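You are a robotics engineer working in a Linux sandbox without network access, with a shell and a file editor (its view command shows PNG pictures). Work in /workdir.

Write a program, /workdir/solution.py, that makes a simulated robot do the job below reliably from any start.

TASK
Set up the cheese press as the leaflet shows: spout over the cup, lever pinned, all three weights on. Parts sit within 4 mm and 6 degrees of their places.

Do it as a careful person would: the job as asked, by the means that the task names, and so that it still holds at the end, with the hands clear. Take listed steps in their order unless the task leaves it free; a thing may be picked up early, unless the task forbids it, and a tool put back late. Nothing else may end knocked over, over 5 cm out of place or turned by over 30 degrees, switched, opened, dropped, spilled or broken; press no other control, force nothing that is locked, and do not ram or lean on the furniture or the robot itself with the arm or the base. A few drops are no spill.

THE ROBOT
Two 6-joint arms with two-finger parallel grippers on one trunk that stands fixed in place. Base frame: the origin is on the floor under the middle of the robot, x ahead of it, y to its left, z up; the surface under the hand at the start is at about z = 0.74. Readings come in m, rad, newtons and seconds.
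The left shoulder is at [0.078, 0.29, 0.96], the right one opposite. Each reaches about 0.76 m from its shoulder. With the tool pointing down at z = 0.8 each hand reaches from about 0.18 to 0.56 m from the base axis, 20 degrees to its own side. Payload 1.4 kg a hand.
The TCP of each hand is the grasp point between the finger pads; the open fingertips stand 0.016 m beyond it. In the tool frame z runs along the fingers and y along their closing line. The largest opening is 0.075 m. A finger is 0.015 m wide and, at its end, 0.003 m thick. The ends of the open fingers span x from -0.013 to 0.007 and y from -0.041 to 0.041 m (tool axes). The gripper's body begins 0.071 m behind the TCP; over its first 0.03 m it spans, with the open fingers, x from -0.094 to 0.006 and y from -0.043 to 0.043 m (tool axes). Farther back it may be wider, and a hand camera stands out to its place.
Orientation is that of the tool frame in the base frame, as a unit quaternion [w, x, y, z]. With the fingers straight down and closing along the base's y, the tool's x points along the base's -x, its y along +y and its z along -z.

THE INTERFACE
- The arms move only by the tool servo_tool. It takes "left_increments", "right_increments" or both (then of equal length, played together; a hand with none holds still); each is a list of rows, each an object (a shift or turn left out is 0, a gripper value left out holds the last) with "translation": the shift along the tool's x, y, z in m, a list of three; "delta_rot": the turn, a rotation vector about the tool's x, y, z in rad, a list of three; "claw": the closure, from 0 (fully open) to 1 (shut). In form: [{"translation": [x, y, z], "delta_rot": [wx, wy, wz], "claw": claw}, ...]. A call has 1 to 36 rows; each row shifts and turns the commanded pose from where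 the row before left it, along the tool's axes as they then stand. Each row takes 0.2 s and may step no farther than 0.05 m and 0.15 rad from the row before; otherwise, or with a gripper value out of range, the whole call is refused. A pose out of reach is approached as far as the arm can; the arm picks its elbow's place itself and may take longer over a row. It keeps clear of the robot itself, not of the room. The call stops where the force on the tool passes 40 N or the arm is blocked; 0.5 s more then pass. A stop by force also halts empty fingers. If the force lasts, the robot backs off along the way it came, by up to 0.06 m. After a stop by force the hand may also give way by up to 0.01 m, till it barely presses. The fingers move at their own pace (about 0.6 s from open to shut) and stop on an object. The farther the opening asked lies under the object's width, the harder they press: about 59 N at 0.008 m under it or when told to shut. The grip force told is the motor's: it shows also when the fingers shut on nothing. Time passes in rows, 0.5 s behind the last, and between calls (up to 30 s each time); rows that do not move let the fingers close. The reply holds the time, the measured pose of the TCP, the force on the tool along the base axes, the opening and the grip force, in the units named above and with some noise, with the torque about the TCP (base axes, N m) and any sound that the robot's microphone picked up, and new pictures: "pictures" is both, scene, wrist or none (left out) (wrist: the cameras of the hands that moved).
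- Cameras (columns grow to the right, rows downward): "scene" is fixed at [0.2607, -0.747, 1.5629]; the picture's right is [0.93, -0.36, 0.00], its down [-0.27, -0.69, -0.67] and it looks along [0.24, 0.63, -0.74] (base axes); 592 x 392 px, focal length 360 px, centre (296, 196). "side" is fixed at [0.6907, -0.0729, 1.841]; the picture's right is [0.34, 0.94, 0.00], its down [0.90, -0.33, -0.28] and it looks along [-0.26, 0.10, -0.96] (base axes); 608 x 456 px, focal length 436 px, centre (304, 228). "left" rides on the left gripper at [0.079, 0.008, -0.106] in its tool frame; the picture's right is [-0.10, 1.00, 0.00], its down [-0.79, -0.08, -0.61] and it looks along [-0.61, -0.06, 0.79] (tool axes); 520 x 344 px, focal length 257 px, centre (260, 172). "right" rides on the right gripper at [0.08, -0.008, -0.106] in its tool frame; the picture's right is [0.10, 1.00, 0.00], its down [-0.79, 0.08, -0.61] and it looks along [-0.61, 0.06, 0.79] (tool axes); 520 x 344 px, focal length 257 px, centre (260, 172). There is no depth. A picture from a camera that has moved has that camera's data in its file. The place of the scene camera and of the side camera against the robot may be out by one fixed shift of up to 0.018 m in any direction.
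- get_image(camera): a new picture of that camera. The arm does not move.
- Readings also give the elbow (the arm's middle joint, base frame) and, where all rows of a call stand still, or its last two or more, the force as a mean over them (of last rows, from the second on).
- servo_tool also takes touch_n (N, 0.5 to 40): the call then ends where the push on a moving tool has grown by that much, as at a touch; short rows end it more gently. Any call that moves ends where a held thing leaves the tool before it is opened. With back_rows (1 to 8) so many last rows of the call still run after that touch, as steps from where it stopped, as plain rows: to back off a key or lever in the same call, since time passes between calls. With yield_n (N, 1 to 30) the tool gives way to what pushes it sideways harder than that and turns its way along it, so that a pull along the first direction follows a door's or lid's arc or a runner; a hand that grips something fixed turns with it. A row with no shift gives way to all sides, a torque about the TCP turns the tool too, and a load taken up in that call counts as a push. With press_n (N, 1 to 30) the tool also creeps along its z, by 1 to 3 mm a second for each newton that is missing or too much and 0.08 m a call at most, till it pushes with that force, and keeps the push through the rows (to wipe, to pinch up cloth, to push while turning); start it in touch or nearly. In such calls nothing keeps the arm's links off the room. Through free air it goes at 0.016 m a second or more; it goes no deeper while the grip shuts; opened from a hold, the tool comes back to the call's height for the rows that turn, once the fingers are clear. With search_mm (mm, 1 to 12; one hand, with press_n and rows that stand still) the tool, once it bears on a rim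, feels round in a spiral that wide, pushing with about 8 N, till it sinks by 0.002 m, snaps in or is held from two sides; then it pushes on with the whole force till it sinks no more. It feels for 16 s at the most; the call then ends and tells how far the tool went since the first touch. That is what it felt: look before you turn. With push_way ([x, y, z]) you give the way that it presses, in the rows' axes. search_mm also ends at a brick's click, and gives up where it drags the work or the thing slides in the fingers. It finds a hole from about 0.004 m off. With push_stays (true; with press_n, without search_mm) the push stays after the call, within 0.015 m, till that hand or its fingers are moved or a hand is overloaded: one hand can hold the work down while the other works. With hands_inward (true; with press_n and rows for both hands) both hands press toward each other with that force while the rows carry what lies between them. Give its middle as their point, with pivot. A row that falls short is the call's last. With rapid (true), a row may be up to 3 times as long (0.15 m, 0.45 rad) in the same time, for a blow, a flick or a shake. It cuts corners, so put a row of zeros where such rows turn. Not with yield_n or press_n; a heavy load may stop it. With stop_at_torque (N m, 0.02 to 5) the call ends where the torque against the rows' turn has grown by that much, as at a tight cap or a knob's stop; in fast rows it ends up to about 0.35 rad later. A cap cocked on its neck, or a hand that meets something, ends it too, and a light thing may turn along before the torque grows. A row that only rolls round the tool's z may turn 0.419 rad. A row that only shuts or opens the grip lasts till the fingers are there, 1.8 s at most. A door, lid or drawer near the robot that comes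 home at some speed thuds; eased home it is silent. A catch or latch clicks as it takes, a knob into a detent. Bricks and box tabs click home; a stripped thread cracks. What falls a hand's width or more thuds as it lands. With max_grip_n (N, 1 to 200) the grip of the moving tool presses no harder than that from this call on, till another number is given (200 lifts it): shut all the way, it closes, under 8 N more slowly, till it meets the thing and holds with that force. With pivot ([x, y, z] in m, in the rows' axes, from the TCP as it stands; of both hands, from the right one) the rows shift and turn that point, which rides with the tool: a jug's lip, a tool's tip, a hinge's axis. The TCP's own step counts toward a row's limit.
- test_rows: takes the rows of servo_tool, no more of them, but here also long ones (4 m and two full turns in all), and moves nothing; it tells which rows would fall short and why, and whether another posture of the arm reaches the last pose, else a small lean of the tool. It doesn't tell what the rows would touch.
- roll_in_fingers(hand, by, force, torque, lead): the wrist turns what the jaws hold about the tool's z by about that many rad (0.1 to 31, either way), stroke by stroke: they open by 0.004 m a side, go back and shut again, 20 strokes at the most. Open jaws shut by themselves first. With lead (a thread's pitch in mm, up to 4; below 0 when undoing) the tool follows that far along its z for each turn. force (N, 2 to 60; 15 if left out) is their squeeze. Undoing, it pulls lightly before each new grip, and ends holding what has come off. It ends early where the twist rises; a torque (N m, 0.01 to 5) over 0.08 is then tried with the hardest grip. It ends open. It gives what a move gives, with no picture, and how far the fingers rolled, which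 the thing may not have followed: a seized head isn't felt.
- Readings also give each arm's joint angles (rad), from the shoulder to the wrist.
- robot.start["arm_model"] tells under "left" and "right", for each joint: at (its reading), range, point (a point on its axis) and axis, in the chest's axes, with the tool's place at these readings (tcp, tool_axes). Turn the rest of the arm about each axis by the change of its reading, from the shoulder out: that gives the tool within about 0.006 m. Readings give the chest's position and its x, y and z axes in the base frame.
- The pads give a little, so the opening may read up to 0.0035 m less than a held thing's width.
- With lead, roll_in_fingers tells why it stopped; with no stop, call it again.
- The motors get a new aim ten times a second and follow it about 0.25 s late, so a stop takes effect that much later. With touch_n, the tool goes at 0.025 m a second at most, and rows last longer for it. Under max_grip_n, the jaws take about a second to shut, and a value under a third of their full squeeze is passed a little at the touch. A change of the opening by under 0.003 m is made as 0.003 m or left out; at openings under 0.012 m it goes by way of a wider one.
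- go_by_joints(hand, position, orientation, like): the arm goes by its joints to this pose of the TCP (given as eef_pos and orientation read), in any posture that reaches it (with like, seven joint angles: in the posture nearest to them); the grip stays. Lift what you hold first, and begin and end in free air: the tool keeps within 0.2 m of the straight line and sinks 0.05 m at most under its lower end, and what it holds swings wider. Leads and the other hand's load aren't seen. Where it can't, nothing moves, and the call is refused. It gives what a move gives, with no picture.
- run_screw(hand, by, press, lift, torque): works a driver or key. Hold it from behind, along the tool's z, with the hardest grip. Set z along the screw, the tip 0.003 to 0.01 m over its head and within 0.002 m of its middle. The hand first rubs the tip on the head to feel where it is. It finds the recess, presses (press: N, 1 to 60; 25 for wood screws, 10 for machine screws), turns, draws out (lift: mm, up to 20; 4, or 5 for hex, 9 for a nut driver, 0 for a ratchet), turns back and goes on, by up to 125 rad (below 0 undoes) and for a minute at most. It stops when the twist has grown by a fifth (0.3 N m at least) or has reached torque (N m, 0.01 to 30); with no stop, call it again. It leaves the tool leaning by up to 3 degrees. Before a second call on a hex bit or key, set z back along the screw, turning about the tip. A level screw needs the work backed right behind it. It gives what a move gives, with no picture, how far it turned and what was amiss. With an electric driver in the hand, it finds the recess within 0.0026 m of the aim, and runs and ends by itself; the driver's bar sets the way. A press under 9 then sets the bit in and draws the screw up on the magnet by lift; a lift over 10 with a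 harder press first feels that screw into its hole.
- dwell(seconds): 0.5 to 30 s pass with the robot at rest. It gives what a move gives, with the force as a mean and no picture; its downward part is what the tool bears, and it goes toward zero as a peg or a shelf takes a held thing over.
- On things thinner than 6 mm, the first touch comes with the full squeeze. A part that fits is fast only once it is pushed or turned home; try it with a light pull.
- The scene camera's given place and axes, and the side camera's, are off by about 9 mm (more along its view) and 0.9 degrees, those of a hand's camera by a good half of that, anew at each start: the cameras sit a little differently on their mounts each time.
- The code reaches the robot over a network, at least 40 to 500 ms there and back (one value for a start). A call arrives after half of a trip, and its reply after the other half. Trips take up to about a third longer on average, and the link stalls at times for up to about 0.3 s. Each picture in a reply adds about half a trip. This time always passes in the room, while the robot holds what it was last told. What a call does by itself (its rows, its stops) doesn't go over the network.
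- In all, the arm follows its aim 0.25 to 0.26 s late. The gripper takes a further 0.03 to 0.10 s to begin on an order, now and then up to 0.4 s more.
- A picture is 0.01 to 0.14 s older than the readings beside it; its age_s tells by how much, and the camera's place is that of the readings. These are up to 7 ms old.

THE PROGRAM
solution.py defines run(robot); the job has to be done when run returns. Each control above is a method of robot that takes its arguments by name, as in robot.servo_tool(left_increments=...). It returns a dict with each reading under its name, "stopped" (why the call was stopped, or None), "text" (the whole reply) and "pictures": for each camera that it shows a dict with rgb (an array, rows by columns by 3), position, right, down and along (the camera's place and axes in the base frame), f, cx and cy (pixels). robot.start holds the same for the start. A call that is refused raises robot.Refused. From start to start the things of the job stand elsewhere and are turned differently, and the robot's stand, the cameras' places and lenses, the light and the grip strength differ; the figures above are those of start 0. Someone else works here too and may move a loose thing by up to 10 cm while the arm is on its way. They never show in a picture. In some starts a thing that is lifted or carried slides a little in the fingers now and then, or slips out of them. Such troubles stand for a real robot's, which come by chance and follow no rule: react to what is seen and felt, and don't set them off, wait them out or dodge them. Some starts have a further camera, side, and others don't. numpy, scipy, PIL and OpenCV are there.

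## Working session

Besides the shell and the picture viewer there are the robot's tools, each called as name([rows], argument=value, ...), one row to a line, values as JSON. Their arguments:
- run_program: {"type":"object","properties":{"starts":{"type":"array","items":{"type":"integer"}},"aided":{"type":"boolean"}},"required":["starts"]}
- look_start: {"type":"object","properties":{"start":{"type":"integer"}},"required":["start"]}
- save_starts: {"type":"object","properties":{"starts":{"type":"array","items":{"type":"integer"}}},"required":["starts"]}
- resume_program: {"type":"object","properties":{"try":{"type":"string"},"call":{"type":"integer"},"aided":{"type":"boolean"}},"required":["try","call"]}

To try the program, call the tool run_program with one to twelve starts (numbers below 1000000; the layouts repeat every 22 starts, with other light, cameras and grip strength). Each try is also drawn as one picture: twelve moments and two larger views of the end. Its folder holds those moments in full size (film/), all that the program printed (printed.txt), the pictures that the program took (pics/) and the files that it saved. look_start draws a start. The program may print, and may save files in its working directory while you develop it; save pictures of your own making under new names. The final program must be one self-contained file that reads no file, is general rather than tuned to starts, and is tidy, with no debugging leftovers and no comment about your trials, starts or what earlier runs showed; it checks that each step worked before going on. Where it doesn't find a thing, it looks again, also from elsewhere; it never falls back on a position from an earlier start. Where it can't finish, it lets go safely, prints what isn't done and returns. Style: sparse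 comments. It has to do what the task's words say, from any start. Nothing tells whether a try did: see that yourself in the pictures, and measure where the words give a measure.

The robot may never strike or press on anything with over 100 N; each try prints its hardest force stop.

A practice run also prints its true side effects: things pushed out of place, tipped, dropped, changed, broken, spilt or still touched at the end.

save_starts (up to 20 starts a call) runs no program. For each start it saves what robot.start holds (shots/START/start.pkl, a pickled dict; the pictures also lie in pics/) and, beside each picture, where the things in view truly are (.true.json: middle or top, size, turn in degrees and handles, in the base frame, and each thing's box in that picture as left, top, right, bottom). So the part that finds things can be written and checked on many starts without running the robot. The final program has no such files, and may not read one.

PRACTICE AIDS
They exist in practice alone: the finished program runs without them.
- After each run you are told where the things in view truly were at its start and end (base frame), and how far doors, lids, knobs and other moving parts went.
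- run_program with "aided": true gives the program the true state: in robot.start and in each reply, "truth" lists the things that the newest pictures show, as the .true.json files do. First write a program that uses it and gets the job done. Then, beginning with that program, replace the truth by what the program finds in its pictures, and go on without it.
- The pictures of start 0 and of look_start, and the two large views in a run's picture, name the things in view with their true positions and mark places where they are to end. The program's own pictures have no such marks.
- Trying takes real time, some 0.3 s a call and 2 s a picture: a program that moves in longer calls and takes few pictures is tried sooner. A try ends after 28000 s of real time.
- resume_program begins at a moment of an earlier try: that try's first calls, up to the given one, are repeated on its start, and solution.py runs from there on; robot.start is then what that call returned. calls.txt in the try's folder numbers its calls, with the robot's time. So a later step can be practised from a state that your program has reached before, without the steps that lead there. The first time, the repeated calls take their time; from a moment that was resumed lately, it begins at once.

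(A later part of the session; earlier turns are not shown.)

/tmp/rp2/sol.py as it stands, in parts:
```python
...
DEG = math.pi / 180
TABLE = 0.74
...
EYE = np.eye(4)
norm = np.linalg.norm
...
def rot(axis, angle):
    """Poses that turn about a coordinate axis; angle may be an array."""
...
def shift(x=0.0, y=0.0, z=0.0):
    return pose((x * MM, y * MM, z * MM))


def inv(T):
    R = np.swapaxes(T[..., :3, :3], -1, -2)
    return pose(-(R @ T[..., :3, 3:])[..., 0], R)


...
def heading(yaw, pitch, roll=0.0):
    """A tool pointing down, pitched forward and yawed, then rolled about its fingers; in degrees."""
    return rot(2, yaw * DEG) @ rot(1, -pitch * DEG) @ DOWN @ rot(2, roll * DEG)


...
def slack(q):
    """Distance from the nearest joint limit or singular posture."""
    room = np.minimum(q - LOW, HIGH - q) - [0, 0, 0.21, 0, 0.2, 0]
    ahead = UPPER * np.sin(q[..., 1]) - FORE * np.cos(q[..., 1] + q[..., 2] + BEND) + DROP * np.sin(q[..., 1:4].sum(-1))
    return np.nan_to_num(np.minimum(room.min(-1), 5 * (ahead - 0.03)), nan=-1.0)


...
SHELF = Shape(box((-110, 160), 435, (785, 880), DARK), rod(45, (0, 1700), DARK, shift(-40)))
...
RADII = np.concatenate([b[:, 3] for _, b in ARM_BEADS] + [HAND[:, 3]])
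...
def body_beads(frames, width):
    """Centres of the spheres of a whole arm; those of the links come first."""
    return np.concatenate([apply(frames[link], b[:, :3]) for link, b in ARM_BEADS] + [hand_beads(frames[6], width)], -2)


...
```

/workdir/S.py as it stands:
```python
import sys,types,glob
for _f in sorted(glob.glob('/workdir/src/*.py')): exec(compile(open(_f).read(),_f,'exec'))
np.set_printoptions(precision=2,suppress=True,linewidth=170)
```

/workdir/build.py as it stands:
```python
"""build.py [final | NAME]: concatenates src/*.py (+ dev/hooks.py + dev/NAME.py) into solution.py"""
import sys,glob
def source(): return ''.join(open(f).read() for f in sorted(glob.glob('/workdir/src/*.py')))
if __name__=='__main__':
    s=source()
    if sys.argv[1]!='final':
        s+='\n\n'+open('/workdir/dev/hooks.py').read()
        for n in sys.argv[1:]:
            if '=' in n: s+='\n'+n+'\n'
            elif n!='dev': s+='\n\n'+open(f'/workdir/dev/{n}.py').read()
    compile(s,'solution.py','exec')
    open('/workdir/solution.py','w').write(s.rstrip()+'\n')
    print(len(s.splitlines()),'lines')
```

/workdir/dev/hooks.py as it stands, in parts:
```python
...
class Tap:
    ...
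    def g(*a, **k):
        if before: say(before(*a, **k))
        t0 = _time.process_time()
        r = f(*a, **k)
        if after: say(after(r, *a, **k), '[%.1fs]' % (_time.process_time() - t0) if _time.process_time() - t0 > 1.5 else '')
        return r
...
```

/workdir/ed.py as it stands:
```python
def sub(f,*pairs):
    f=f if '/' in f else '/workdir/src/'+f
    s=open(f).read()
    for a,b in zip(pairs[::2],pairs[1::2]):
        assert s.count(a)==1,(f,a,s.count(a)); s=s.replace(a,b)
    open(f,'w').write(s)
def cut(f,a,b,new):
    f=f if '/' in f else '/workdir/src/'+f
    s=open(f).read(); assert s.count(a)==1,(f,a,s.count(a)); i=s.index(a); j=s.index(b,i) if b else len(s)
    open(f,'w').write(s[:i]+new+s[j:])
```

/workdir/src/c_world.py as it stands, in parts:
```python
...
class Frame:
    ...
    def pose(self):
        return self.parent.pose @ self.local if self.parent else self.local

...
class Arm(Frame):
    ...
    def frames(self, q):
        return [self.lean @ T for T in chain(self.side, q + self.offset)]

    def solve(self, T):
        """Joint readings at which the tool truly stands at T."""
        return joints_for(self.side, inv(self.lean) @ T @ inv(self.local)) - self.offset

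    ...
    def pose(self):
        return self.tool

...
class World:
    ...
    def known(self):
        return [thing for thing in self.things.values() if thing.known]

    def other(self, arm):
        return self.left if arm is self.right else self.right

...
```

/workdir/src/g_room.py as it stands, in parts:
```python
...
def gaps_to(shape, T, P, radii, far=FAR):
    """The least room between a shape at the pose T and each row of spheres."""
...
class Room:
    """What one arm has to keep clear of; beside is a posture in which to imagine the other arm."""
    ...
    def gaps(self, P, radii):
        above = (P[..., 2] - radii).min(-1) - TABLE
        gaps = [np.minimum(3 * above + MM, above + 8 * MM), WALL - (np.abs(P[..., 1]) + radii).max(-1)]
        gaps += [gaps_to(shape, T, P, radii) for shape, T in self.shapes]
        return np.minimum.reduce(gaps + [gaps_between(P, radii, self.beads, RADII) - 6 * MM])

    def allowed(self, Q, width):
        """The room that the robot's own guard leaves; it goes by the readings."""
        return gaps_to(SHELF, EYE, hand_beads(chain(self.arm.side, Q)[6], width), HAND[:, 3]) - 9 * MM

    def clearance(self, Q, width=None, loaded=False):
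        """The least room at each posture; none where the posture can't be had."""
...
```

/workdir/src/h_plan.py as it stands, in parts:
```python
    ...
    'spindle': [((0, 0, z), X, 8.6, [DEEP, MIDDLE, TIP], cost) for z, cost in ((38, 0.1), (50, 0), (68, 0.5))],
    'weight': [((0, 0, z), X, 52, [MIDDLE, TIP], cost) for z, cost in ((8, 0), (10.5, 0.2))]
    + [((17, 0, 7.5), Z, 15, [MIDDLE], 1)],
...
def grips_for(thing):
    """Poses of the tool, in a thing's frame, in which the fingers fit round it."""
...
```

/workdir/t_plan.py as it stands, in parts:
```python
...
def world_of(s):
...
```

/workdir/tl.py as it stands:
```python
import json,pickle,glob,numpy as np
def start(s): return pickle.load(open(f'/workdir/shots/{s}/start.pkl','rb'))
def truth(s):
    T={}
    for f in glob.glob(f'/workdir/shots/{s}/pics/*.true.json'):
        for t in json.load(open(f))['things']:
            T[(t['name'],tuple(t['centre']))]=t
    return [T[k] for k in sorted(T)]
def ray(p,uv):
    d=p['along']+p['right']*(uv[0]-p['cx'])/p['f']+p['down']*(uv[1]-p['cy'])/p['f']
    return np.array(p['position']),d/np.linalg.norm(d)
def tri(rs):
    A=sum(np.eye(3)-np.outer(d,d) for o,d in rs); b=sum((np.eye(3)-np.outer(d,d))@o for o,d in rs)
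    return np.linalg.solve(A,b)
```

```bash
cd /workdir && export OMP_NUM_THREADS=1 OPENBLAS_NUM_THREADS=1 && cat > t_x.py <<'E'
from t_plan import *
np.set_printoptions(precision=1,suppress=True,linewidth=200)
w=world_of(8)
t=w.things['weight 2']; g=grips_for(t)
for arm in w.arms[1:]:
    room=Room(arm,[t],w.other(arm).home)
    G=(t.turns[:,None]@g.poses).reshape(-1,4,4); W=np.tile(g.widths,len(t.turns)); T=t.pose@G
    Q=arm.solve(T); sl=np.minimum(slack(Q),slack(arm.solve(shift(z=45)@T))); ok=sl>.05
    Q,T,W,sl=Q[ok],T[ok],W[ok],sl[ok]
    al=room.allowed(Q,W+.012); P=body_beads(arm.frames(Q),W+.012); ga=room.gaps(P,RADII); sh=gaps_to(SHELF,EYE,P,RADII)
    ab=(P[...,2]-RADII).min(1)-TABLE
    print(arm.name,ok.sum())
    seen=set()
    for i in np.argsort(-np.minimum(al,sh)):
        k=(round(math.acos(-T[i,2,2])/DEG),round(ab[i],4))
        if k in seen or ab[i]<-.003: continue
        seen.add(k)
        print('  pitch %.0f yaw %.0f'%(math.acos(-T[i,2,2])/DEG,math.atan2(T[i,1,2],T[i,0,2])/DEG),'slack %.2f allowed %.1f gaps %.1f shelf %.1f above %.1f'%(sl[i],al[i]*1e3,ga[i]*1e3,sh[i]*1e3,ab[i]*1e3),W[i],Q[i],T[i,:3,3]*1e3)
E
python t_x.py; grep -B3 -A1 "robot's body" runs/016*/log.txt | cut -c1-220 | head -70
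```

```text
right 840
  pitch 30 yaw 179 slack 0.58 allowed 11.8 gaps -1.5 shelf 21.4 above -0.8 0.052000000000000005 [-0.   0.7  2.2  0.8  1.6 -0. ] [ 217.  -305.1  758. ]
  pitch 30 yaw 179 slack 0.59 allowed 7.9 gaps -6.8 shelf 17.5 above -2.6 0.052000000000000005 [-0.   0.7  2.2  0.8  1.6 -0. ] [ 213.1 -305.   756.2]
  pitch 15 yaw 119 slack 0.29 allowed -6.6 gaps 3.0 shelf 3.0 above 1.3 0.052000000000000005 [-0.4  0.4  2.6  0.4  1.4  0.6] [ 212.9 -308.4  759.3]
  pitch 15 yaw 119 slack 0.29 allowed -6.6 gaps -2.5 shelf 3.0 above -1.2 0.052000000000000005 [-0.4  0.4  2.6  0.4  1.4  0.6] [ 212.9 -308.4  756.8]
  pitch 15 yaw 119 slack 0.28 allowed -8.2 gaps -3.2 shelf 1.4 above -1.4 0.052000000000000005 [-0.4  0.4  2.6  0.4  1.4  0.7] [ 211.3 -305.5  756.6]
  pitch 0 yaw 74 slack 0.06 allowed -14.2 gaps -4.0 shelf -4.0 above 4.0 0.052000000000000005 [ 0.2  0.1  2.8  0.3  1.6 -1.1] [ 211.4 -303.6  760. ]
  pitch 0 yaw 74 slack 0.06 allowed -14.2 gaps -4.0 shelf -4.0 above 1.5 0.052000000000000005 [ 0.2  0.1  2.8  0.2  1.6 -1.1] [ 211.4 -303.6  757.5]
  pitch 0 yaw 74 slack 0.06 allowed -14.9 gaps -4.7 shelf -4.7 above 0.5 0.052000000000000005 [ 0.2  0.1  2.8  0.2  1.6 -1.1] [ 210.7 -306.   756.5]
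  pitch 0 yaw 74 slack 0.05 allowed -14.9 gaps -5.0 shelf -4.7 above -2.0 0.052000000000000005 [ 0.2  0.2  2.8  0.2  1.6 -1.1] [ 210.7 -306.   754. ]
  pitch 30 yaw -91 slack 0.07 allowed -17.4 gaps -7.4 shelf -7.4 above 3.2 0.052000000000000005 [0.3 0.1 2.8 0.4 2.1 1.9] [ 211.1 -301.5  759.5]
  pitch 30 yaw -91 slack 0.07 allowed -17.4 gaps -7.4 shelf -7.4 above 0.7 0.052000000000000005 [0.3 0.2 2.8 0.4 2.1 1.9] [ 211.1 -301.5  757. ]
  pitch 30 yaw -91 slack 0.07 allowed -17.4 gaps -7.4 shelf -7.4 above -1.1 0.052000000000000005 [0.3 0.2 2.8 0.4 2.1 1.9] [ 211.1 -301.1  755.2]
runs/016_start118/log.txt- 413  680.1     look l wei:89(-3.1 -1.4 -0.3) wei:95(-3.4 -3.1 -0.5) wei:93(-3.3 -2.6 -0.4) 
runs/016_start118/log.txt- 414  681.8       glide l off [ 0.4  0.8  2.1 -2.4 -4.1 -0.6] lead [-0.6 -1.  -4.2] F [-0.2  0.4  1.1] 
runs/016_start118/log.txt- 415  681.8     look l wei:89(-3.1 -1.4 -0.3) wei:85(-3.4 -3.1 -0.5) wei:90(-3.2 -2.6 -0.4) 
runs/016_start118/log.txt: 416  682.8    !! servo_tool {'left hand out of reach, approached as far as the arm can': "row 1 (row 1: the arm would meet the robot's body; short by 0.004 m and 0.0 rad)"}
runs/016_start118/log.txt- 416  682.8   TROUBLE weight 1: out of reach
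--
runs/016_start118/log.txt- 420  698.5     look r bas:78 cup:70(-1.0 -1.6 -0.1) pan:69 wei:83(-3.1 -1.5 -0.2) 
runs/016_start118/log.txt- 421  700.2       glide r off [-1.7  0.7 -0.2 -0.2  2.3  4.4] lead [-1.   0.4  1.3] F [0.1 0.  0.7] 
runs/016_start118/log.txt- 422  700.2     look r bas:80 cup:84(-1.0 -1.6 -0.1) wei:78(-3.0 -1.5 -0.2) 
runs/016_start118/log.txt: 423  701.6    !! servo_tool {'right hand out of reach, approached as far as the arm can': "row 2 (row 2: the arm would meet the robot's body; short by 0.006 m and 0.0 rad)"}
runs/016_start118/log.txt- 423  701.6   TROUBLE weight 1: out of reach
--
runs/016_start118/log.txt- 426  717.2     look l wei:90(-3.0 -1.5 -0.2) wei:94(-3.4 -3.2 -0.5) wei:94(-3.1 -2.6 -0.4) 
runs/016_start118/log.txt- 427  718.9       glide l off [ 0.6 -0.8 -0.3 -6.8  0.5 -2.6] lead [-1.   1.9 -0.6] F [ 0.6 -0.5  0.3] 
runs/016_start118/log.txt- 428  718.9     look l wei:91(-3.0 -1.5 -0.2) wei:86(-3.4 -3.2 -0.5) wei:92(-3.1 -2.6 -0.4) 
runs/016_start118/log.txt: 429  720.0    !! servo_tool {'left hand out of reach, approached as far as the arm can': "row 1 (row 1: the arm would meet the robot's body; short by 0.006 m and 0.0 rad)"}
runs/016_start118/log.txt- 429  720.0   TROUBLE weight 1: out of reach
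--
runs/016_start118/log.txt- 433  734.4     look r bas:78 pan:68 mol:66(-0.1 -1.7 0.2) wei:91(-3.0 -1.5 -0.2) 
runs/016_start118/log.txt- 434  736.2       glide r off [  2.    0.1   0.2   5.8 -11.2  -1. ] lead [-1.4  1.1  0.1] F [-0.2 -0.3  1. ] 
runs/016_start118/log.txt- 435  736.2     look r bas:74 pan:70 mol:83(-0.1 -1.7 0.2) wei:86(-2.9 -1.5 -0.2) 
runs/016_start118/log.txt: 436  737.2    !! servo_tool {'right hand out of reach, approached as far as the arm can': "row 1 (row 1: the arm would meet the robot's body; short by 0.004 m and 0.0 rad)"}
runs/016_start118/log.txt- 436  737.2   TROUBLE weight 1: out of reach
--
runs/016_start118/log.txt- 438  742.9     look r bas:80 cup:75(-1.1 -1.6 -0.2) pan:88 wei:85(-2.9 -1.5 -0.2) 
runs/016_start118/log.txt- 439  744.7       glide r off [ 0.2 -0.2  0.1 -3.   4.6  3.8] lead [-0.2  0.2 -1.2] F [-0.3  0.5 -0.1] 
runs/016_start118/log.txt- 440  744.7     look r bas:81 cup:85(-1.1 -1.6 -0.2) wei:80(-2.9 -1.5 -0.2) 
runs/016_start118/log.txt: 441  745.9    !! servo_tool {'right hand out of reach, approached as far as the arm can': "row 2 (row 2: the arm would meet the robot's body; short by 0.008 m and 0.0 rad)"}
runs/016_start118/log.txt- 441  745.9   TROUBLE weight 1: out of reach
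--
runs/016_start118/log.txt- 441  745.9   TAKE weight 1 right
runs/016_start118/log.txt- 442  754.2     travel right (0.227 -0.176 0.816) pitch 1 
runs/016_start118/log.txt- 443  754.2     look r rac:66 wei:85(-2.9 -1.5 -0.2) 
runs/016_start118/log.txt: 444  755.4    !! servo_tool {'right hand out of reach, approached as far as the arm can': "row 1 (row 1: the arm would meet the robot's body; short by 0.004 m and 0.0 rad)"}
runs/016_start118/log.txt- 444  755.4   TROUBLE weight 1: out of reach
--
runs/016_start118/log.txt- 447  769.1     look l wei:87(-2.9 -1.5 -0.2) wei:94(-3.0 -2.6 -0.4) 
runs/016_start118/log.txt- 448  770.8       glide l off [ 0.7 -0.3  1.4  6.6  0.5  1.4] lead [-0.2  1.7 -1.7] F [ 1.2 -0.8  0.1] 
runs/016_start118/log.txt- 449  770.8     look l wei:89(-2.9 -1.5 -0.2) wei:94(-3.0 -2.6 -0.3) 
runs/016_start118/log.txt: 450  771.8    !! servo_tool {'left hand out of reach, approached as far as the arm can': "row 1 (row 1: the arm would meet the robot's body; short by 0.01 m and 0.0 rad)"}
runs/016_start118/log.txt- 450  771.8   TROUBLE weight 1: out of reach
runs/016_start118/log.txt- 450  771.8   plan weight 1: fit cost 2.1 left (0.228 -0.170 0.756) pitch 45 
runs/016_start118/log.txt- 450  771.8   TAKE weight 1 left
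runs/016_start118/log.txt: 451  779.8    !! servo_tool {'left hand out of reach, approached as far as the arm can': "row 34 (row 34: the arm would meet the robot's body; short by 0.004 m and 0.017 rad)"}
runs/016_start118/log.txt- 451  779.8   TROUBLE weight 1: out of reach
--
runs/016_start118/log.txt- 453  785.1     look l wei:90(-2.9 -1.5 -0.2) wei:93(-3.4 -3.3 -0.5) wei:93(-3.0 -2.6 -0.4) 
runs/016_start118/log.txt- 454  786.9       glide l off [-2.1  1.2 -0.6  4.1 -0.5 -4.6] lead [ 1.5 -0.4 -0. ] F [0.1 0.5 0.6] 
runs/016_start118/log.txt- 455  786.9     look l wei:90(-2.9 -1.5 -0.2) wei:92(-3.4 -3.3 -0.5) wei:96(-3.0 -2.6 -0.4) 
runs/016_start118/log.txt: 456  788.1    !! servo_tool {'left hand out of reach, approached as far as the arm can': "row 2 (row 2: the arm would meet the robot's body; short by 0.009 m and 0.0 rad)"}
runs/016_start118/log.txt- 456  788.1   TROUBLE weight 1: out of reach
--
runs/016_start118/log.txt- 460  803.9     look r bas:77 pan:66 mol:67(-0.1 -1.7 0.2) wei:91(-2.9 -1.5 -0.2) 
runs/016_start118/log.txt- 461  805.7       glide r off [ 1.5  0.1  0.5 -0.  -6.3  5.3] lead [-0.6  1.5  0.2] F [ 0.3 -0.8  0.2] 
runs/016_start118/log.txt- 462  805.7     look r bas:78 pan:65 mol:80(-0.1 -1.7 0.2) wei:87(-2.9 -1.5 -0.2) 
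runs/016_start118/log.txt: 463  806.7    !! servo_tool {'right hand out of reach, approached as far as the arm can': "row 1 (row 1: the arm would meet the robot's body; short by 0.005 m and 0.0 rad)"}
runs/016_start118/log.txt- 463  806.7   TROUBLE weight 1: out of reach
```

```bash
cd /workdir && export OMP_NUM_THREADS=1 OPENBLAS_NUM_THREADS=1 && python - <<'E'
from ed import sub
sub('src/h_plan.py',"for z, cost in ((8, 0), (10.5, 0.2))]","for z, cost in ((8, 0), (10.5, 0.2), (12.5, 1.2))]")
E
cat > t_x.py <<'E'
from t_plan import *
np.set_printoptions(precision=1,suppress=True,linewidth=200)
w=world_of(13)
for t in w.known(): print(t.name,t.middle*1e3, 'yaw %.0f'%(math.atan2(t.pose[1,0],t.pose[0,0])/DEG))
t=w.things['plunger']; g=grips_for(t)
for arm in w.arms:
    room=Room(arm,[t],w.other(arm).home)
    G=(t.turns[:,None]@g.poses).reshape(-1,4,4); W=np.tile(g.widths,len(t.turns)); T=t.pose@G
    Q=arm.solve(T); err=norm(arm.frames(Q)[6][:,:3,3]-T[:,:3,3],axis=1)
    print(arm.name,[(round(err[i]*1e3),round(math.acos(-T[i,2,2])/DEG),round(slack(Q[i]),2),round(Q[i,2],2)) for i in np.argsort(err-slack(Q)*.01)[:8]])
E
python t_x.py; ls shots/13/pics
```

```text
base [605. -10. 844.] yaw -90
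leaflet [959. -10. 872.] yaw -90
cup [573.  202.  756.9] yaw -26
pan [492.  368.  749.5] yaw 158
mold [718.  380.  769.4] yaw 125
follower [ 413.  -177.   756.6] yaw -150
post [ 686. -452.  831.] yaw 61
bar [ 530. -306.  749.] yaw -90
plunger [770. -28. 780.] yaw 29
lever [ 585. -369.  750.] yaw -92
pin [422. -35. 749.] yaw 99
spindle [ 756. -223.  780.] yaw 85
weight 1 [ 447.  -500.   747.5] yaw -146
weight 2 [ 396.  -364.   747.5] yaw -84
weight 3 [435.  114.  747.5] yaw -35
left [(58, 90, np.float64(-0.04), np.float64(0.41)), (59, 90, np.float64(-0.04), np.float64(0.41)), (60, 90, np.float64(-0.04), np.float64(0.41)), (63, 90, np.float64(-0.04), np.float64(0.41)), (65, 75, np.float64(-0.04), np.float64(0.41)), (65, 75, np.float64(-0.04), np.float64(0.41)), (65, 75, np.float64(-0.04), np.float64(0.41)), (66, 75, np.float64(-0.04), np.float64(0.41))]
right [(0, 90, np.float64(-0.03), np.float64(0.42)), (1, 90, np.float64(-0.04), np.float64(0.41)), (2, 90, np.float64(-0.04), np.float64(0.41)), (9, 75, np.float64(-0.04), np.float64(0.41)), (9, 75, np.float64(-0.04), np.float64(0.41)), (10, 75, np.float64(-0.04), np.float64(0.41)), (2, 75, np.float64(-1.04), np.float64(0.41)), (4, 60, np.float64(-1.0), np.float64(0.41))]
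000_left.json
000_left.png
000_left.true.json
000_right.json
000_right.png
000_right.true.json
000_scene.json
000_scene.png
000_scene.true.json
000_side.json
000_side.png
000_side.true.json
```

View /workdir/shots/13/pics/000_scene.png

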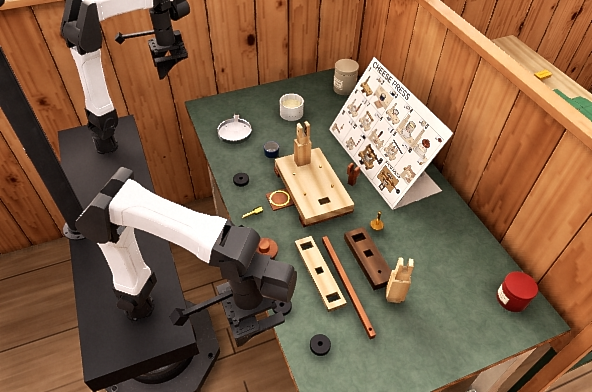

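```bash
cd /workdir && export OMP_NUM_THREADS=1 OPENBLAS_NUM_THREADS=1 && grep -n "'plunger'" -A3 src/b_shapes.py | head -20; grep -n "def fork" -A10 src/b_shapes.py; cat > t_x.py <<'E'
from t_plan import *
np.set_printoptions(precision=1,suppress=True,linewidth=200)
w=world_of(13)
t=w.things['plunger']; arm=w.right
room=Room(arm,[t],w.other(arm).home)
for yawoff in (0,-14,14):
 for pitch in (45,50,55,60,65,70,75):
  for z in (72,):
    best=None
    for back in np.arange(0,60,2):
        T=t.pose@shift(z=z)@rot(2,yawoff*DEG)@shift(-back)@heading(0,pitch)@inv(shift(1.5,0,12))
        q=arm.solve(T)
        if slack(q)>.05: best=back; break
    print(yawoff,pitch,z,best,'clear %.1f'%(1e3*room.clearance(q[None],.046)[0]),q)
E
python t_x.py
```

```text
234:        'plunger': Shape(box(10, 10, (0, 44), RED), box(11, 17, (44, 53.7), RED), *fork(0, 53.7, 80, RED)),
235-        'lever': Shape(box(163, 7, (0, 20), RED).minus(
236-            rod(4.4, 7, at=shift(-146, 0, 10) @ ALONG_Y), rod(4.5, (0, 20), at=shift(145)))),
237-        'pin': Shape(Block(hexagon, BRASS), rod(3.9, (-9, 33), BRASS, ALONG_Y, (0, 1.5))),
203:def fork(x, floor, top, tint, hole=None):
204-    prongs = [box((x - 11, x + 11), y, (floor, top), tint, bevel=2) for y in ((-17, -7.5), (7.5, 17))]
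205-    return [p.minus(rod(4.4, y, at=shift(x, 0, hole) @ ALONG_Y)) if hole else p
206-            for p, y in zip(prongs, ((-17, -7.5), (7.5, 17)))]
207-
208-
209-def studs(offset, radius, z, tint):
210-    return [rod(radius, z, tint, shift(x, y), (0, 1.5)) for x, y in grid((-offset, offset), (-offset, offset))]
211-
212-
213-def make_shapes():
0 45 72 None clear -1000.0 [ 0.3  1.4  0.4  0.6  1.4 -0.1]
0 50 72 None clear -1000.0 [ 0.3  1.4  0.4  0.5  1.4 -0.1]
0 55 72 52 clear 8.9 [ 0.3  1.4  0.5  0.3  1.4 -0.1]
0 60 72 36 clear -3.8 [ 0.3  1.4  0.5  0.2  1.4 -0.1]
0 65 72 22 clear -16.4 [ 0.3  1.4  0.5  0.1  1.4 -0.1]
0 70 72 10 clear -14.7 [ 0.3  1.5  0.5 -0.1  1.4 -0.1]
0 75 72 2 clear -17.6 [ 0.3  1.5  0.6 -0.2  1.4 -0. ]
-14 45 72 None clear -1000.0 [0.4 1.4 0.4 0.6 1.7 0.1]
-14 50 72 None clear -1000.0 [0.4 1.4 0.4 0.5 1.7 0.1]
-14 55 72 52 clear 8.5 [0.4 1.4 0.5 0.3 1.7 0.1]
-14 60 72 36 clear -6.3 [0.4 1.4 0.5 0.2 1.7 0.1]
-14 65 72 22 clear -16.4 [0.4 1.4 0.5 0.  1.7 0.1]
-14 70 72 10 clear -28.9 [ 0.4  1.5  0.5 -0.1  1.7  0. ]
-14 75 72 0 clear -26.6 [ 0.4  1.5  0.5 -0.2  1.7  0. ]
14 45 72 None clear -1000.0 [ 0.3  1.4  0.4  0.6  1.2 -0.3]
14 50 72 None clear -1000.0 [ 0.3  1.4  0.4  0.5  1.2 -0.3]
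14 55 72 None clear -1000.0 [ 0.3  1.4  0.4  0.4  1.2 -0.3]
14 60 72 54 clear -3.8 [ 0.2  1.4  0.5  0.2  1.1 -0.3]
14 65 72 38 clear -16.4 [ 0.3  1.4  0.5  0.1  1.1 -0.2]
14 70 72 26 clear -27.1 [ 0.3  1.5  0.5 -0.   1.1 -0.2]
14 75 72 16 clear -26.6 [ 0.3  1.5  0.5 -0.2  1.1 -0.1]
```

```bash
cd /workdir && export OMP_NUM_THREADS=1 OPENBLAS_NUM_THREADS=1 && (python t_mock.py 8 10 1 > /tmp/m1.txt 2>&1 & python t_mock.py 15 16 > /tmp/m2.txt 2>&1; wait); cat /tmp/m1.txt /tmp/m2.txt | cut -c1-600; python build.py dev LIMIT=1600; rm -rf /tmp/src_017; cp -r src /tmp/src_017
```

```text
L8 654s cpu 20 left [] | 
L10 760s cpu 32 left [] | 
L1 694s cpu 20 left [] | 
L15 788s cpu 21 left [] | ASIDE spindle
L16 768s cpu 29 left [] | 
2585 lines
```

run_program(starts=[113,115,117,120,121,122,124,127,129,131], aided=true)

```text
start 113: the program ran to its end; ended at 804 s after 481 calls; force stops 0; side effects: none; picture: runs/017_start113/film.png
truly, at the start (base frame, m): cheese press base middle [0.494, 0.16, 0.844], turned -90.0 degrees; whey cup middle [0.305, 0.264, 0.757], turned -96.0 degrees; drip pan middle [0.42, 0.449, 0.75], turned 159.0 degrees; curd mold middle [0.593, 0.442, 0.77], turned -89.0 degrees; follower middle [0.305, 0.013, 0.757], turned 44.0 degrees; guide post middle [0.656, 0.059, 0.831], turned -109.0 degrees; cross bar middle [0.41, -0.253, 0.749], turned 104.0 degrees; plunger middle [0.59, -0.032, 0.78], turned -86.0 degrees; press lever middle [0.49, -0.182, 0.75], turned -90.0 degrees; pivot pin middle [0.397, 0.225, 0.749], turned -107.0 degrees; weight spindle middle [0.688, -0.246, 0.78], turned -78.0 degrees; iron weight middle [0.307, 0.182, 0.748], turned 96.0 degrees; iron weight middle [0.29, -0.349, 0.748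], turned 84.0 degrees; iron weight middle [0.558, -0.364, 0.748], turned 70.0 degrees
truly, at the end (base frame, m): cheese press base middle [0.494, 0.16, 0.844], turned -90.0 degrees; whey cup middle [0.413, 0.161, 0.763], turned -149.0 degrees; drip pan middle [0.505, 0.161, 0.798], turned -91.0 degrees; curd mold middle [0.525, 0.16, 0.822], turned -113.0 degrees; follower middle [0.525, 0.16, 0.847], turned 85.0 degrees; guide post middle [0.525, 0.07, 0.857], turned -90.0 degrees; cross bar middle [0.525, 0.16, 0.889], turned 90.0 degrees; plunger middle [0.525, 0.161, 0.903], turned -90.0 degrees; press lever middle [0.525, 0.105, 0.925], turned -90.0 degrees; pivot pin middle [0.516, 0.25, 0.928], turned -90.0 degrees; weight spindle middle [0.527, -0.041, 0.954], turned -48.0 degrees; iron weight middle [0.527, -0.041, 0.973], turned 51.0 degrees; iron weight middle [0.527, -0.042, 0.958], turned -180.0 degrees; iron weight middle [0.527, -0.04, 0.942], turned 114.0 degrees
The press is set up.

start 115: the program ran to its end; ended at 826 s after 496 calls; force stops 0; side effects: none; picture: runs/017_start115/film.png
truly, at the start (base frame, m): cheese press base middle [0.46, -0.02, 0.844], turned -93.0 degrees; whey cup middle [0.289, 0.08, 0.757], turned -78.0 degrees; drip pan middle [0.35, 0.277, 0.75], turned -154.0 degrees; curd mold middle [0.577, 0.266, 0.77], turned -70.0 degrees; follower middle [0.274, -0.135, 0.757], turned 103.0 degrees; guide post middle [0.519, -0.533, 0.831], turned -108.0 degrees; cross bar middle [0.377, -0.379, 0.749], turned -96.0 degrees; plunger middle [0.614, 0.034, 0.78], turned 167.0 degrees; press lever middle [0.453, -0.362, 0.75], turned -85.0 degrees; pivot pin middle [0.221, 0.094, 0.749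], turned 2.0 degrees; weight spindle middle [0.601, -0.228, 0.78], turned 77.0 degrees; iron weight middle [0.261, -0.305, 0.748], turned -103.0 degrees; iron weight middle [0.303, -0.557, 0.748], turned 45.0 degrees; iron weight middle [0.28, -0.419, 0.748], turned 113.0 degrees
truly, at the end (base frame, m): cheese press base middle [0.458, -0.021, 0.844], turned -94.0 degrees; whey cup middle [0.376, -0.016, 0.763], turned -138.0 degrees; drip pan middle [0.472, -0.022, 0.798], turned -93.0 degrees; curd mold middle [0.492, -0.023, 0.822], turned -108.0 degrees; follower middle [0.492, -0.023, 0.847], turned 171.0 degrees; guide post middle [0.484, -0.113, 0.857], turned -94.0 degrees; cross bar middle [0.49, -0.023, 0.889], turned 86.0 degrees; plunger middle [0.49, -0.023, 0.903], turned -94.0 degrees; press lever middle [0.486, -0.078, 0.925], turned -94.0 degrees; pivot pin middle [0.487, 0.067, 0.928], turned -94.0 degrees; weight spindle middle [0.477, -0.223, 0.954], turned 21.0 degrees; iron weight middle [0.478, -0.223, 0.942], turned 23.0 degrees; iron weight middle [0.477, -0.224, 0.973], turned 65.0 degrees; iron weight middle [0.478, -0.223, 0.958], turned -125.0 degrees
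The press is set up.

start 117: the program ran to its end; ended at 843 s after 456 calls; force stops 0; side effects: none; picture: runs/017_start117/film.png
truly, at the start (base frame, m): cheese press base middle [0.515, 0.125, 0.844], turned -90.0 degrees; whey cup middle [0.35, 0.233, 0.757], turned -83.0 degrees; drip pan middle [0.403, 0.428, 0.75], turned 136.0 degrees; curd mold middle [0.618, 0.423, 0.77], turned -24.0 degrees; follower middle [0.337, 0.01, 0.757], turned -70.0 degrees; guide post middle [0.681, -0.35, 0.831], turned -131.0 degrees; cross bar middle [0.415, -0.23, 0.749], turned -90.0 degrees; plunger middle [0.511, -0.07, 0.78], turned 85.0 degrees; press lever middle [0.518, -0.302, 0.75], turned 89.0 degrees; pivot pin middle [0.334, 0.121, 0.749], turned -95.0 degrees; weight spindle middle [0.68, -0.275, 0.754], turned 72.0 degrees; iron weight middle [0.34, -0.112, 0.748], turned -102.0 degrees; iron weight middle [0.346, -0.444, 0.748], turned 168.0 degrees; iron weight middle [0.315, -0.299, 0.748], turned -31.0 degrees
truly, at the end (base frame, m): cheese press base middle [0.515, 0.125, 0.844], turned -90.0 degrees; whey cup middle [0.433, 0.125, 0.763], turned -62.0 degrees; drip pan middle [0.526, 0.126, 0.798], turned -89.0 degrees; curd mold middle [0.548, 0.125, 0.822], turned -57.0 degrees; follower middle [0.549, 0.125, 0.847], turned -58.0 degrees; guide post middle [0.546, 0.035, 0.857], turned -90.0 degrees; cross bar middle [0.547, 0.126, 0.889], turned -90.0 degrees; plunger middle [0.547, 0.126, 0.904], turned 90.0 degrees; press lever middle [0.547, 0.07, 0.927], turned -90.0 degrees; pivot pin middle [0.539, 0.215, 0.927], turned -90.0 degrees; weight spindle middle [0.68, -0.275, 0.754], turned 72.0 degrees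; iron weight middle [0.34, -0.112, 0.748], turned -102.0 degrees; iron weight middle [0.346, -0.444, 0.748], turned 168.0 degrees; iron weight middle [0.315, -0.299, 0.748], turned -31.0 degrees
Stopped: spindle: no way to grip it
Not done: spindle, weight 1, weight 2, weight 3

start 120: the program ran to its end; ended at 919 s after 539 calls; force stops 0; side effects: none; picture: runs/017_start120/film.png
truly, at the start (base frame, m): cheese press base middle [0.528, 0.14, 0.844], turned -96.0 degrees; whey cup middle [0.323, 0.23, 0.757], turned -84.0 degrees; drip pan middle [0.456, 0.47, 0.75], turned -18.0 degrees; curd mold middle [0.64, 0.432, 0.77], turned 128.0 degrees; follower middle [0.337, -0.01, 0.757], turned -87.0 degrees; guide post middle [0.647, -0.087, 0.831], turned -134.0 degrees; cross bar middle [0.437, -0.162, 0.749], turned 93.0 degrees; plunger middle [0.362, -0.39, 0.78], turned -31.0 degrees; press lever middle [0.523, -0.236, 0.75], turned -90.0 degrees; pivot pin middle [0.323, 0.09, 0.749], turned 68.0 degrees; weight spindle middle [0.735, -0.277, 0.78], turned 153.0 degrees; iron weight middle [0.337, -0.123, 0.748], turned 50.0 degrees; iron weight middle [0.325, -0.289, 0.748], turned -114.0 degrees; iron weight middle [0.584, -0.389, 0.748], turned -115.0 degrees
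truly, at the end (base frame, m): cheese press base middle [0.528, 0.14, 0.844], turned -96.0 degrees; whey cup middle [0.448, 0.148, 0.763], turned -61.0 degrees; drip pan middle [0.541, 0.137, 0.798], turned -96.0 degrees; curd mold middle [0.561, 0.136, 0.822], turned 114.0 degrees; follower middle [0.561, 0.136, 0.847], turned -65.0 degrees; guide post middle [0.55, 0.047, 0.857], turned -96.0 degrees; cross bar middle [0.559, 0.136, 0.889], turned 84.0 degrees; plunger middle [0.559, 0.136, 0.903], turned 84.0 degrees; press lever middle [0.554, 0.082, 0.925], turned -96.0 degrees; pivot pin middle [0.561, 0.227, 0.928], turned -96.0 degrees; weight spindle middle [0.538, -0.063, 0.954], turned 141.0 degrees; iron weight middle [0.539, -0.064, 0.942], turned 122.0 degrees; iron weight middle [0.539, -0.063, 0.958], turned -161.0 degrees; iron weight middle [0.538, -0.063, 0.973], turned -83.0 degrees
The press is set up.

start 121: the program ran to its end; ended at 353 s after 190 calls; force stops 0; side effects: none; picture: runs/017_start121/film.png
truly, at the start (base frame, m): cheese press base middle [0.51, 0.056, 0.844], turned -88.0 degrees; whey cup middle [0.333, 0.171, 0.757], turned -97.0 degrees; drip pan middle [0.407, 0.429, 0.75], turned -25.0 degrees; curd mold middle [0.58, 0.382, 0.77], turned -78.0 degrees; follower middle [0.314, -0.07, 0.757], turned -91.0 degrees; guide post middle [0.553, -0.134, 0.831], turned 159.0 degrees; cross bar middle [0.417, -0.403, 0.749], turned 94.0 degrees; plunger middle [0.44, -0.194, 0.78], turned -130.0 degrees; press lever middle [0.495, -0.264, 0.75], turned -93.0 degrees; pivot pin middle [0.494, 0.257, 0.749], turned 172.0 degrees; weight spindle middle [0.799, -0.27, 0.78], turned 72.0 degrees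; iron weight middle [0.353, -0.178, 0.748], turned 17.0 degrees; iron weight middle [0.311, -0.271, 0.748], turned -77.0 degrees; iron weight middle [0.312, -0.376, 0.748], turned 162.0 degrees
truly, at the end (base frame, m): cheese press base middle [0.51, 0.056, 0.844], turned -88.0 degrees; whey cup middle [0.429, 0.052, 0.763], turned -64.0 degrees; drip pan middle [0.522, 0.058, 0.798], turned -88.0 degrees; curd mold middle [0.541, 0.057, 0.822], turned -108.0 degrees; follower middle [0.542, 0.057, 0.847], turned -61.0 degrees; guide post middle [0.545, -0.033, 0.857], turned -89.0 degrees; cross bar middle [0.417, -0.403, 0.749], turned 94.0 degrees; plunger middle [0.44, -0.194, 0.78], turned -130.0 degrees; press lever middle [0.495, -0.264, 0.75], turned -93.0 degrees; pivot pin middle [0.494, 0.257, 0.749], turned 172.0 degrees; weight spindle middle [0.799, -0.27, 0.78], turned 72.0 degrees; iron weight middle [0.353, -0.178, 0.748], turned 17.0 degrees; iron weight middle [0.311, -0.271, 0.748], turned -77.0 degrees; iron weight middle [0.312, -0.376, 0.748], turned 162.0 degrees
Stopped: bar: out of reach
Not done: bar, plunger, lever, pin, spindle, weight 1, weight 2, weight 3

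start 122: the program ran to its end; ended at 408 s after 183 calls; force stops 0; side effects: press mold on the floor; picture: runs/017_start122/film.png
truly, at the start (base frame, m): cheese press base middle [0.553, 0.128, 0.844], turned -95.0 degrees; whey cup middle [0.368, 0.245, 0.757], turned 172.0 degrees; drip pan middle [0.317, 0.376, 0.75], turned -179.0 degrees; curd mold middle [0.505, 0.398, 0.77], turned 125.0 degrees; follower middle [0.36, 0.047, 0.757], turned 2.0 degrees; guide post middle [0.568, -0.063, 0.831], turned -4.0 degrees; cross bar middle [0.398, -0.21, 0.749], turned 82.0 degrees; plunger middle [0.651, -0.128, 0.78], turned -141.0 degrees; press lever middle [0.496, -0.24, 0.75], turned -95.0 degrees; pivot pin middle [0.318, 0.143, 0.749], turned -34.0 degrees; weight spindle middle [0.642, -0.277, 0.78], turned -55.0 degrees; iron weight middle [0.342, -0.417, 0.748], turned 54.0 degrees; iron weight middle [0.631, -0.406, 0.748], turned -57.0 degrees; iron weight middle [0.314, -0.179, 0.748], turned -1.0 degrees
truly, at the end (base frame, m): cheese press base middle [0.554, 0.127, 0.844], turned -95.0 degrees; whey cup middle [0.471, 0.135, 0.763], turned 170.0 degrees; drip pan middle [0.565, 0.127, 0.798], turned -95.0 degrees; curd mold middle [-0.374, 0.766, 0.044], turned -85.0 degrees; follower middle [0.36, 0.047, 0.757], turned 2.0 degrees; guide post middle [0.568, -0.063, 0.831], turned -4.0 degrees; cross bar middle [0.398, -0.21, 0.749], turned 82.0 degrees; plunger middle [0.651, -0.128, 0.78], turned -141.0 degrees; press lever middle [0.496, -0.24, 0.75], turned -95.0 degrees; pivot pin middle [0.318, 0.143, 0.749], turned -34.0 degrees; weight spindle middle [0.642, -0.277, 0.78], turned -55.0 degrees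; iron weight middle [0.342, -0.417, 0.748], turned 54.0 degrees; iron weight middle [0.631, -0.406, 0.748], turned -57.0 degrees; iron weight middle [0.314, -0.179, 0.748], turned -1.0 degrees
Stopped: mold: it is not to be found
Not done: mold, follower, post, bar, plunger, lever, pin, spindle, weight 1, weight 2, weight 3

start 124: the program ran to its end; ended at 1005 s after 583 calls; force stops 0; side effects: none; picture: runs/017_start124/film.png
truly, at the start (base frame, m): cheese press base middle [0.503, -0.029, 0.844], turned -93.0 degrees; whey cup middle [0.319, 0.102, 0.757], turned 65.0 degrees; drip pan middle [0.498, 0.253, 0.75], turned -27.0 degrees; curd mold middle [0.677, 0.227, 0.77], turned 44.0 degrees; follower middle [0.327, -0.163, 0.757], turned -101.0 degrees; guide post middle [0.551, -0.222, 0.831], turned 170.0 degrees; cross bar middle [0.439, -0.396, 0.749], turned -90.0 degrees; plunger middle [0.665, -0.443, 0.78], turned 164.0 degrees; press lever middle [0.494, -0.372, 0.75], turned -92.0 degrees; pivot pin middle [0.321, -0.042, 0.749], turned -4.0 degrees; weight spindle middle [0.651, -0.22, 0.78], turned 81.0 degrees; iron weight middle [0.306, -0.288, 0.748], turned -85.0 degrees; iron weight middle [0.324, -0.403, 0.748], turned -33.0 degrees; iron weight middle [0.393, -0.581, 0.748], turned 61.0 degrees
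truly, at the end (base frame, m): cheese press base middle [0.503, -0.029, 0.844], turned -93.0 degrees; whey cup middle [0.421, -0.026, 0.763], turned 103.0 degrees; drip pan middle [0.515, -0.028, 0.798], turned -93.0 degrees; curd mold middle [0.535, -0.031, 0.822], turned 16.0 degrees; follower middle [0.535, -0.032, 0.847], turned -79.0 degrees; guide post middle [0.53, -0.121, 0.857], turned -93.0 degrees; cross bar middle [0.534, -0.031, 0.889], turned 87.0 degrees; plunger middle [0.534, -0.031, 0.903], turned -93.0 degrees; press lever middle [0.532, -0.087, 0.925], turned -92.0 degrees; pivot pin middle [0.529, 0.059, 0.928], turned -92.0 degrees; weight spindle middle [0.526, -0.232, 0.954], turned 34.0 degrees; iron weight middle [0.526, -0.233, 0.958], turned 0.0 degrees; iron weight middle [0.527, -0.233, 0.973], turned 45.0 degrees; iron weight middle [0.527, -0.232, 0.942], turned 143.0 degrees
The press is set up.

start 127: the program ran to its end; ended at 842 s after 511 calls; force stops 0; side effects: none; picture: runs/017_start127/film.png
truly, at the start (base frame, m): cheese press base middle [0.479, 0.087, 0.844], turned -93.0 degrees; whey cup middle [0.657, 0.247, 0.757], turned -122.0 degrees; drip pan middle [0.387, 0.391, 0.75], turned -126.0 degrees; curd mold middle [0.64, 0.36, 0.77], turned -7.0 degrees; follower middle [0.296, 0.127, 0.757], turned 97.0 degrees; guide post middle [0.659, 0.016, 0.831], turned 20.0 degrees; cross bar middle [0.421, -0.22, 0.749], turned -98.0 degrees; plunger middle [0.402, -0.37, 0.78], turned 82.0 degrees; press lever middle [0.497, -0.233, 0.75], turned -92.0 degrees; pivot pin middle [0.319, 0.262, 0.749], turned -74.0 degrees; weight spindle middle [0.768, -0.151, 0.78], turned -55.0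 degrees; iron weight middle [0.419, -0.484, 0.748], turned 100.0 degrees; iron weight middle [0.317, -0.225, 0.748], turned -70.0 degrees; iron weight middle [0.312, -0.364, 0.748], turned -53.0 degrees
truly, at the end (base frame, m): cheese press base middle [0.479, 0.087, 0.844], turned -93.0 degrees; whey cup middle [0.396, 0.089, 0.763], turned -125.0 degrees; drip pan middle [0.491, 0.086, 0.798], turned -94.0 degrees; curd mold middle [0.512, 0.084, 0.822], turned -38.0 degrees; follower middle [0.514, 0.084, 0.847], turned 125.0 degrees; guide post middle [0.505, -0.005, 0.857], turned 87.0 degrees; cross bar middle [0.51, 0.086, 0.889], turned -93.0 degrees; plunger middle [0.51, 0.086, 0.903], turned 87.0 degrees; press lever middle [0.508, 0.029, 0.925], turned -93.0 degrees; pivot pin middle [0.506, 0.175, 0.928], turned -93.0 degrees; weight spindle middle [0.501, -0.116, 0.954], turned -49.0 degrees; iron weight middle [0.501, -0.116, 0.973], turned 142.0 degrees; iron weight middle [0.502, -0.116, 0.958], turned -136.0 degrees; iron weight middle [0.501, -0.116, 0.942], turned -57.0 degrees
The press is set up.

start 129: the program ran to its end; ended at 803 s after 484 calls; force stops 0; side effects: none; picture: runs/017_start129/film.png
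truly, at the start (base frame, m): cheese press base middle [0.444, -0.04, 0.844], turned -90.0 degrees; whey cup middle [0.274, 0.053, 0.757], turned -58.0 degrees; drip pan middle [0.334, 0.294, 0.75], turned 171.0 degrees; curd mold middle [0.526, 0.334, 0.77], turned 116.0 degrees; follower middle [0.244, -0.105, 0.757], turned -151.0 degrees; guide post middle [0.529, -0.219, 0.831], turned -45.0 degrees; cross bar middle [0.371, -0.397, 0.749], turned -89.0 degrees; plunger middle [0.583, -0.368, 0.78], turned -39.0 degrees; press lever middle [0.426, -0.362, 0.75], turned -90.0 degrees; pivot pin middle [0.426, 0.152, 0.749], turned 95.0 degrees; weight spindle middle [0.642, -0.529, 0.78], turned 103.0 degrees; iron weight middle [0.284, -0.244, 0.748], turned -97.0 degrees; iron weight middle [0.338, -0.58, 0.748], turned 120.0 degrees; iron weight middle [0.28, -0.355, 0.748], turned 92.0 degrees
truly, at the end (base frame, m): cheese press base middle [0.444, -0.04, 0.844], turned -90.0 degrees; whey cup middle [0.362, -0.039, 0.763], turned -115.0 degrees; drip pan middle [0.454, -0.041, 0.798], turned -90.0 degrees; curd mold middle [0.475, -0.041, 0.822], turned 75.0 degrees; follower middle [0.476, -0.04, 0.847], turned 164.0 degrees; guide post middle [0.475, -0.13, 0.857], turned -90.0 degrees; cross bar middle [0.475, -0.04, 0.889], turned 90.0 degrees; plunger middle [0.475, -0.04, 0.903], turned -90.0 degrees; press lever middle [0.475, -0.096, 0.925], turned -90.0 degrees; pivot pin middle [0.466, 0.049, 0.928], turned -90.0 degrees; weight spindle middle [0.476, -0.242, 0.954], turned 129.0 degrees; iron weight middle [0.476, -0.242, 0.942], turned 7.0 degrees; iron weight middle [0.476, -0.243, 0.973], turned -150.0 degrees; iron weight middle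 [0.475, -0.243, 0.958], turned 36.0 degrees
The press is set up.

start 131: the program ran to its end; ended at 1066 s after 492 calls; force stops 0; side effects: none; picture: runs/017_start131/film.png
truly, at the start (base frame, m): cheese press base middle [0.509, 0.016, 0.844], turned -92.0 degrees; whey cup middle [0.32, 0.136, 0.757], turned -129.0 degrees; drip pan middle [0.335, 0.344, 0.75], turned 52.0 degrees; curd mold middle [0.641, 0.301, 0.77], turned 155.0 degrees; follower middle [0.297, -0.06, 0.757], turned 4.0 degrees; guide post middle [0.594, -0.196, 0.831], turned 111.0 degrees; cross bar middle [0.357, -0.319, 0.749], turned -88.0 degrees; plunger middle [0.574, -0.396, 0.78], turned -175.0 degrees; press lever middle [0.437, -0.378, 0.75], turned -86.0 degrees; pivot pin middle [0.377, -0.161, 0.749], turned -106.0 degrees; weight spindle middle [0.358, -0.488, 0.78], turned 79.0 degrees; iron weight middle [0.277, -0.225, 0.748], turned -15.0 degrees; iron weight middle [0.26, -0.367, 0.748], turned 173.0 degrees; iron weight middle [0.243, -0.514, 0.748], turned -91.0 degrees
truly, at the end (base frame, m): cheese press base middle [0.509, 0.016, 0.844], turned -92.0 degrees; whey cup middle [0.427, 0.019, 0.763], turned 162.0 degrees; drip pan middle [0.52, 0.016, 0.798], turned -92.0 degrees; curd mold middle [0.541, 0.015, 0.822], turned 128.0 degrees; follower middle [0.541, 0.014, 0.847], turned 33.0 degrees; guide post middle [0.538, -0.076, 0.857], turned 89.0 degrees; cross bar middle [0.541, 0.015, 0.889], turned 88.0 degrees; plunger middle [0.54, 0.015, 0.903], turned -92.0 degrees; press lever middle [0.539, -0.041, 0.925], turned -92.0 degrees; pivot pin middle [0.535, 0.104, 0.928], turned -92.0 degrees; weight spindle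 middle [0.535, -0.187, 0.954], turned 93.0 degrees; iron weight middle [0.535, -0.188, 0.958], turned -101.0 degrees; iron weight middle [0.535, -0.188, 0.942], turned 129.0 degrees; iron weight middle [0.534, -0.187, 0.973], turned -92.0 degrees
The press is set up.
```

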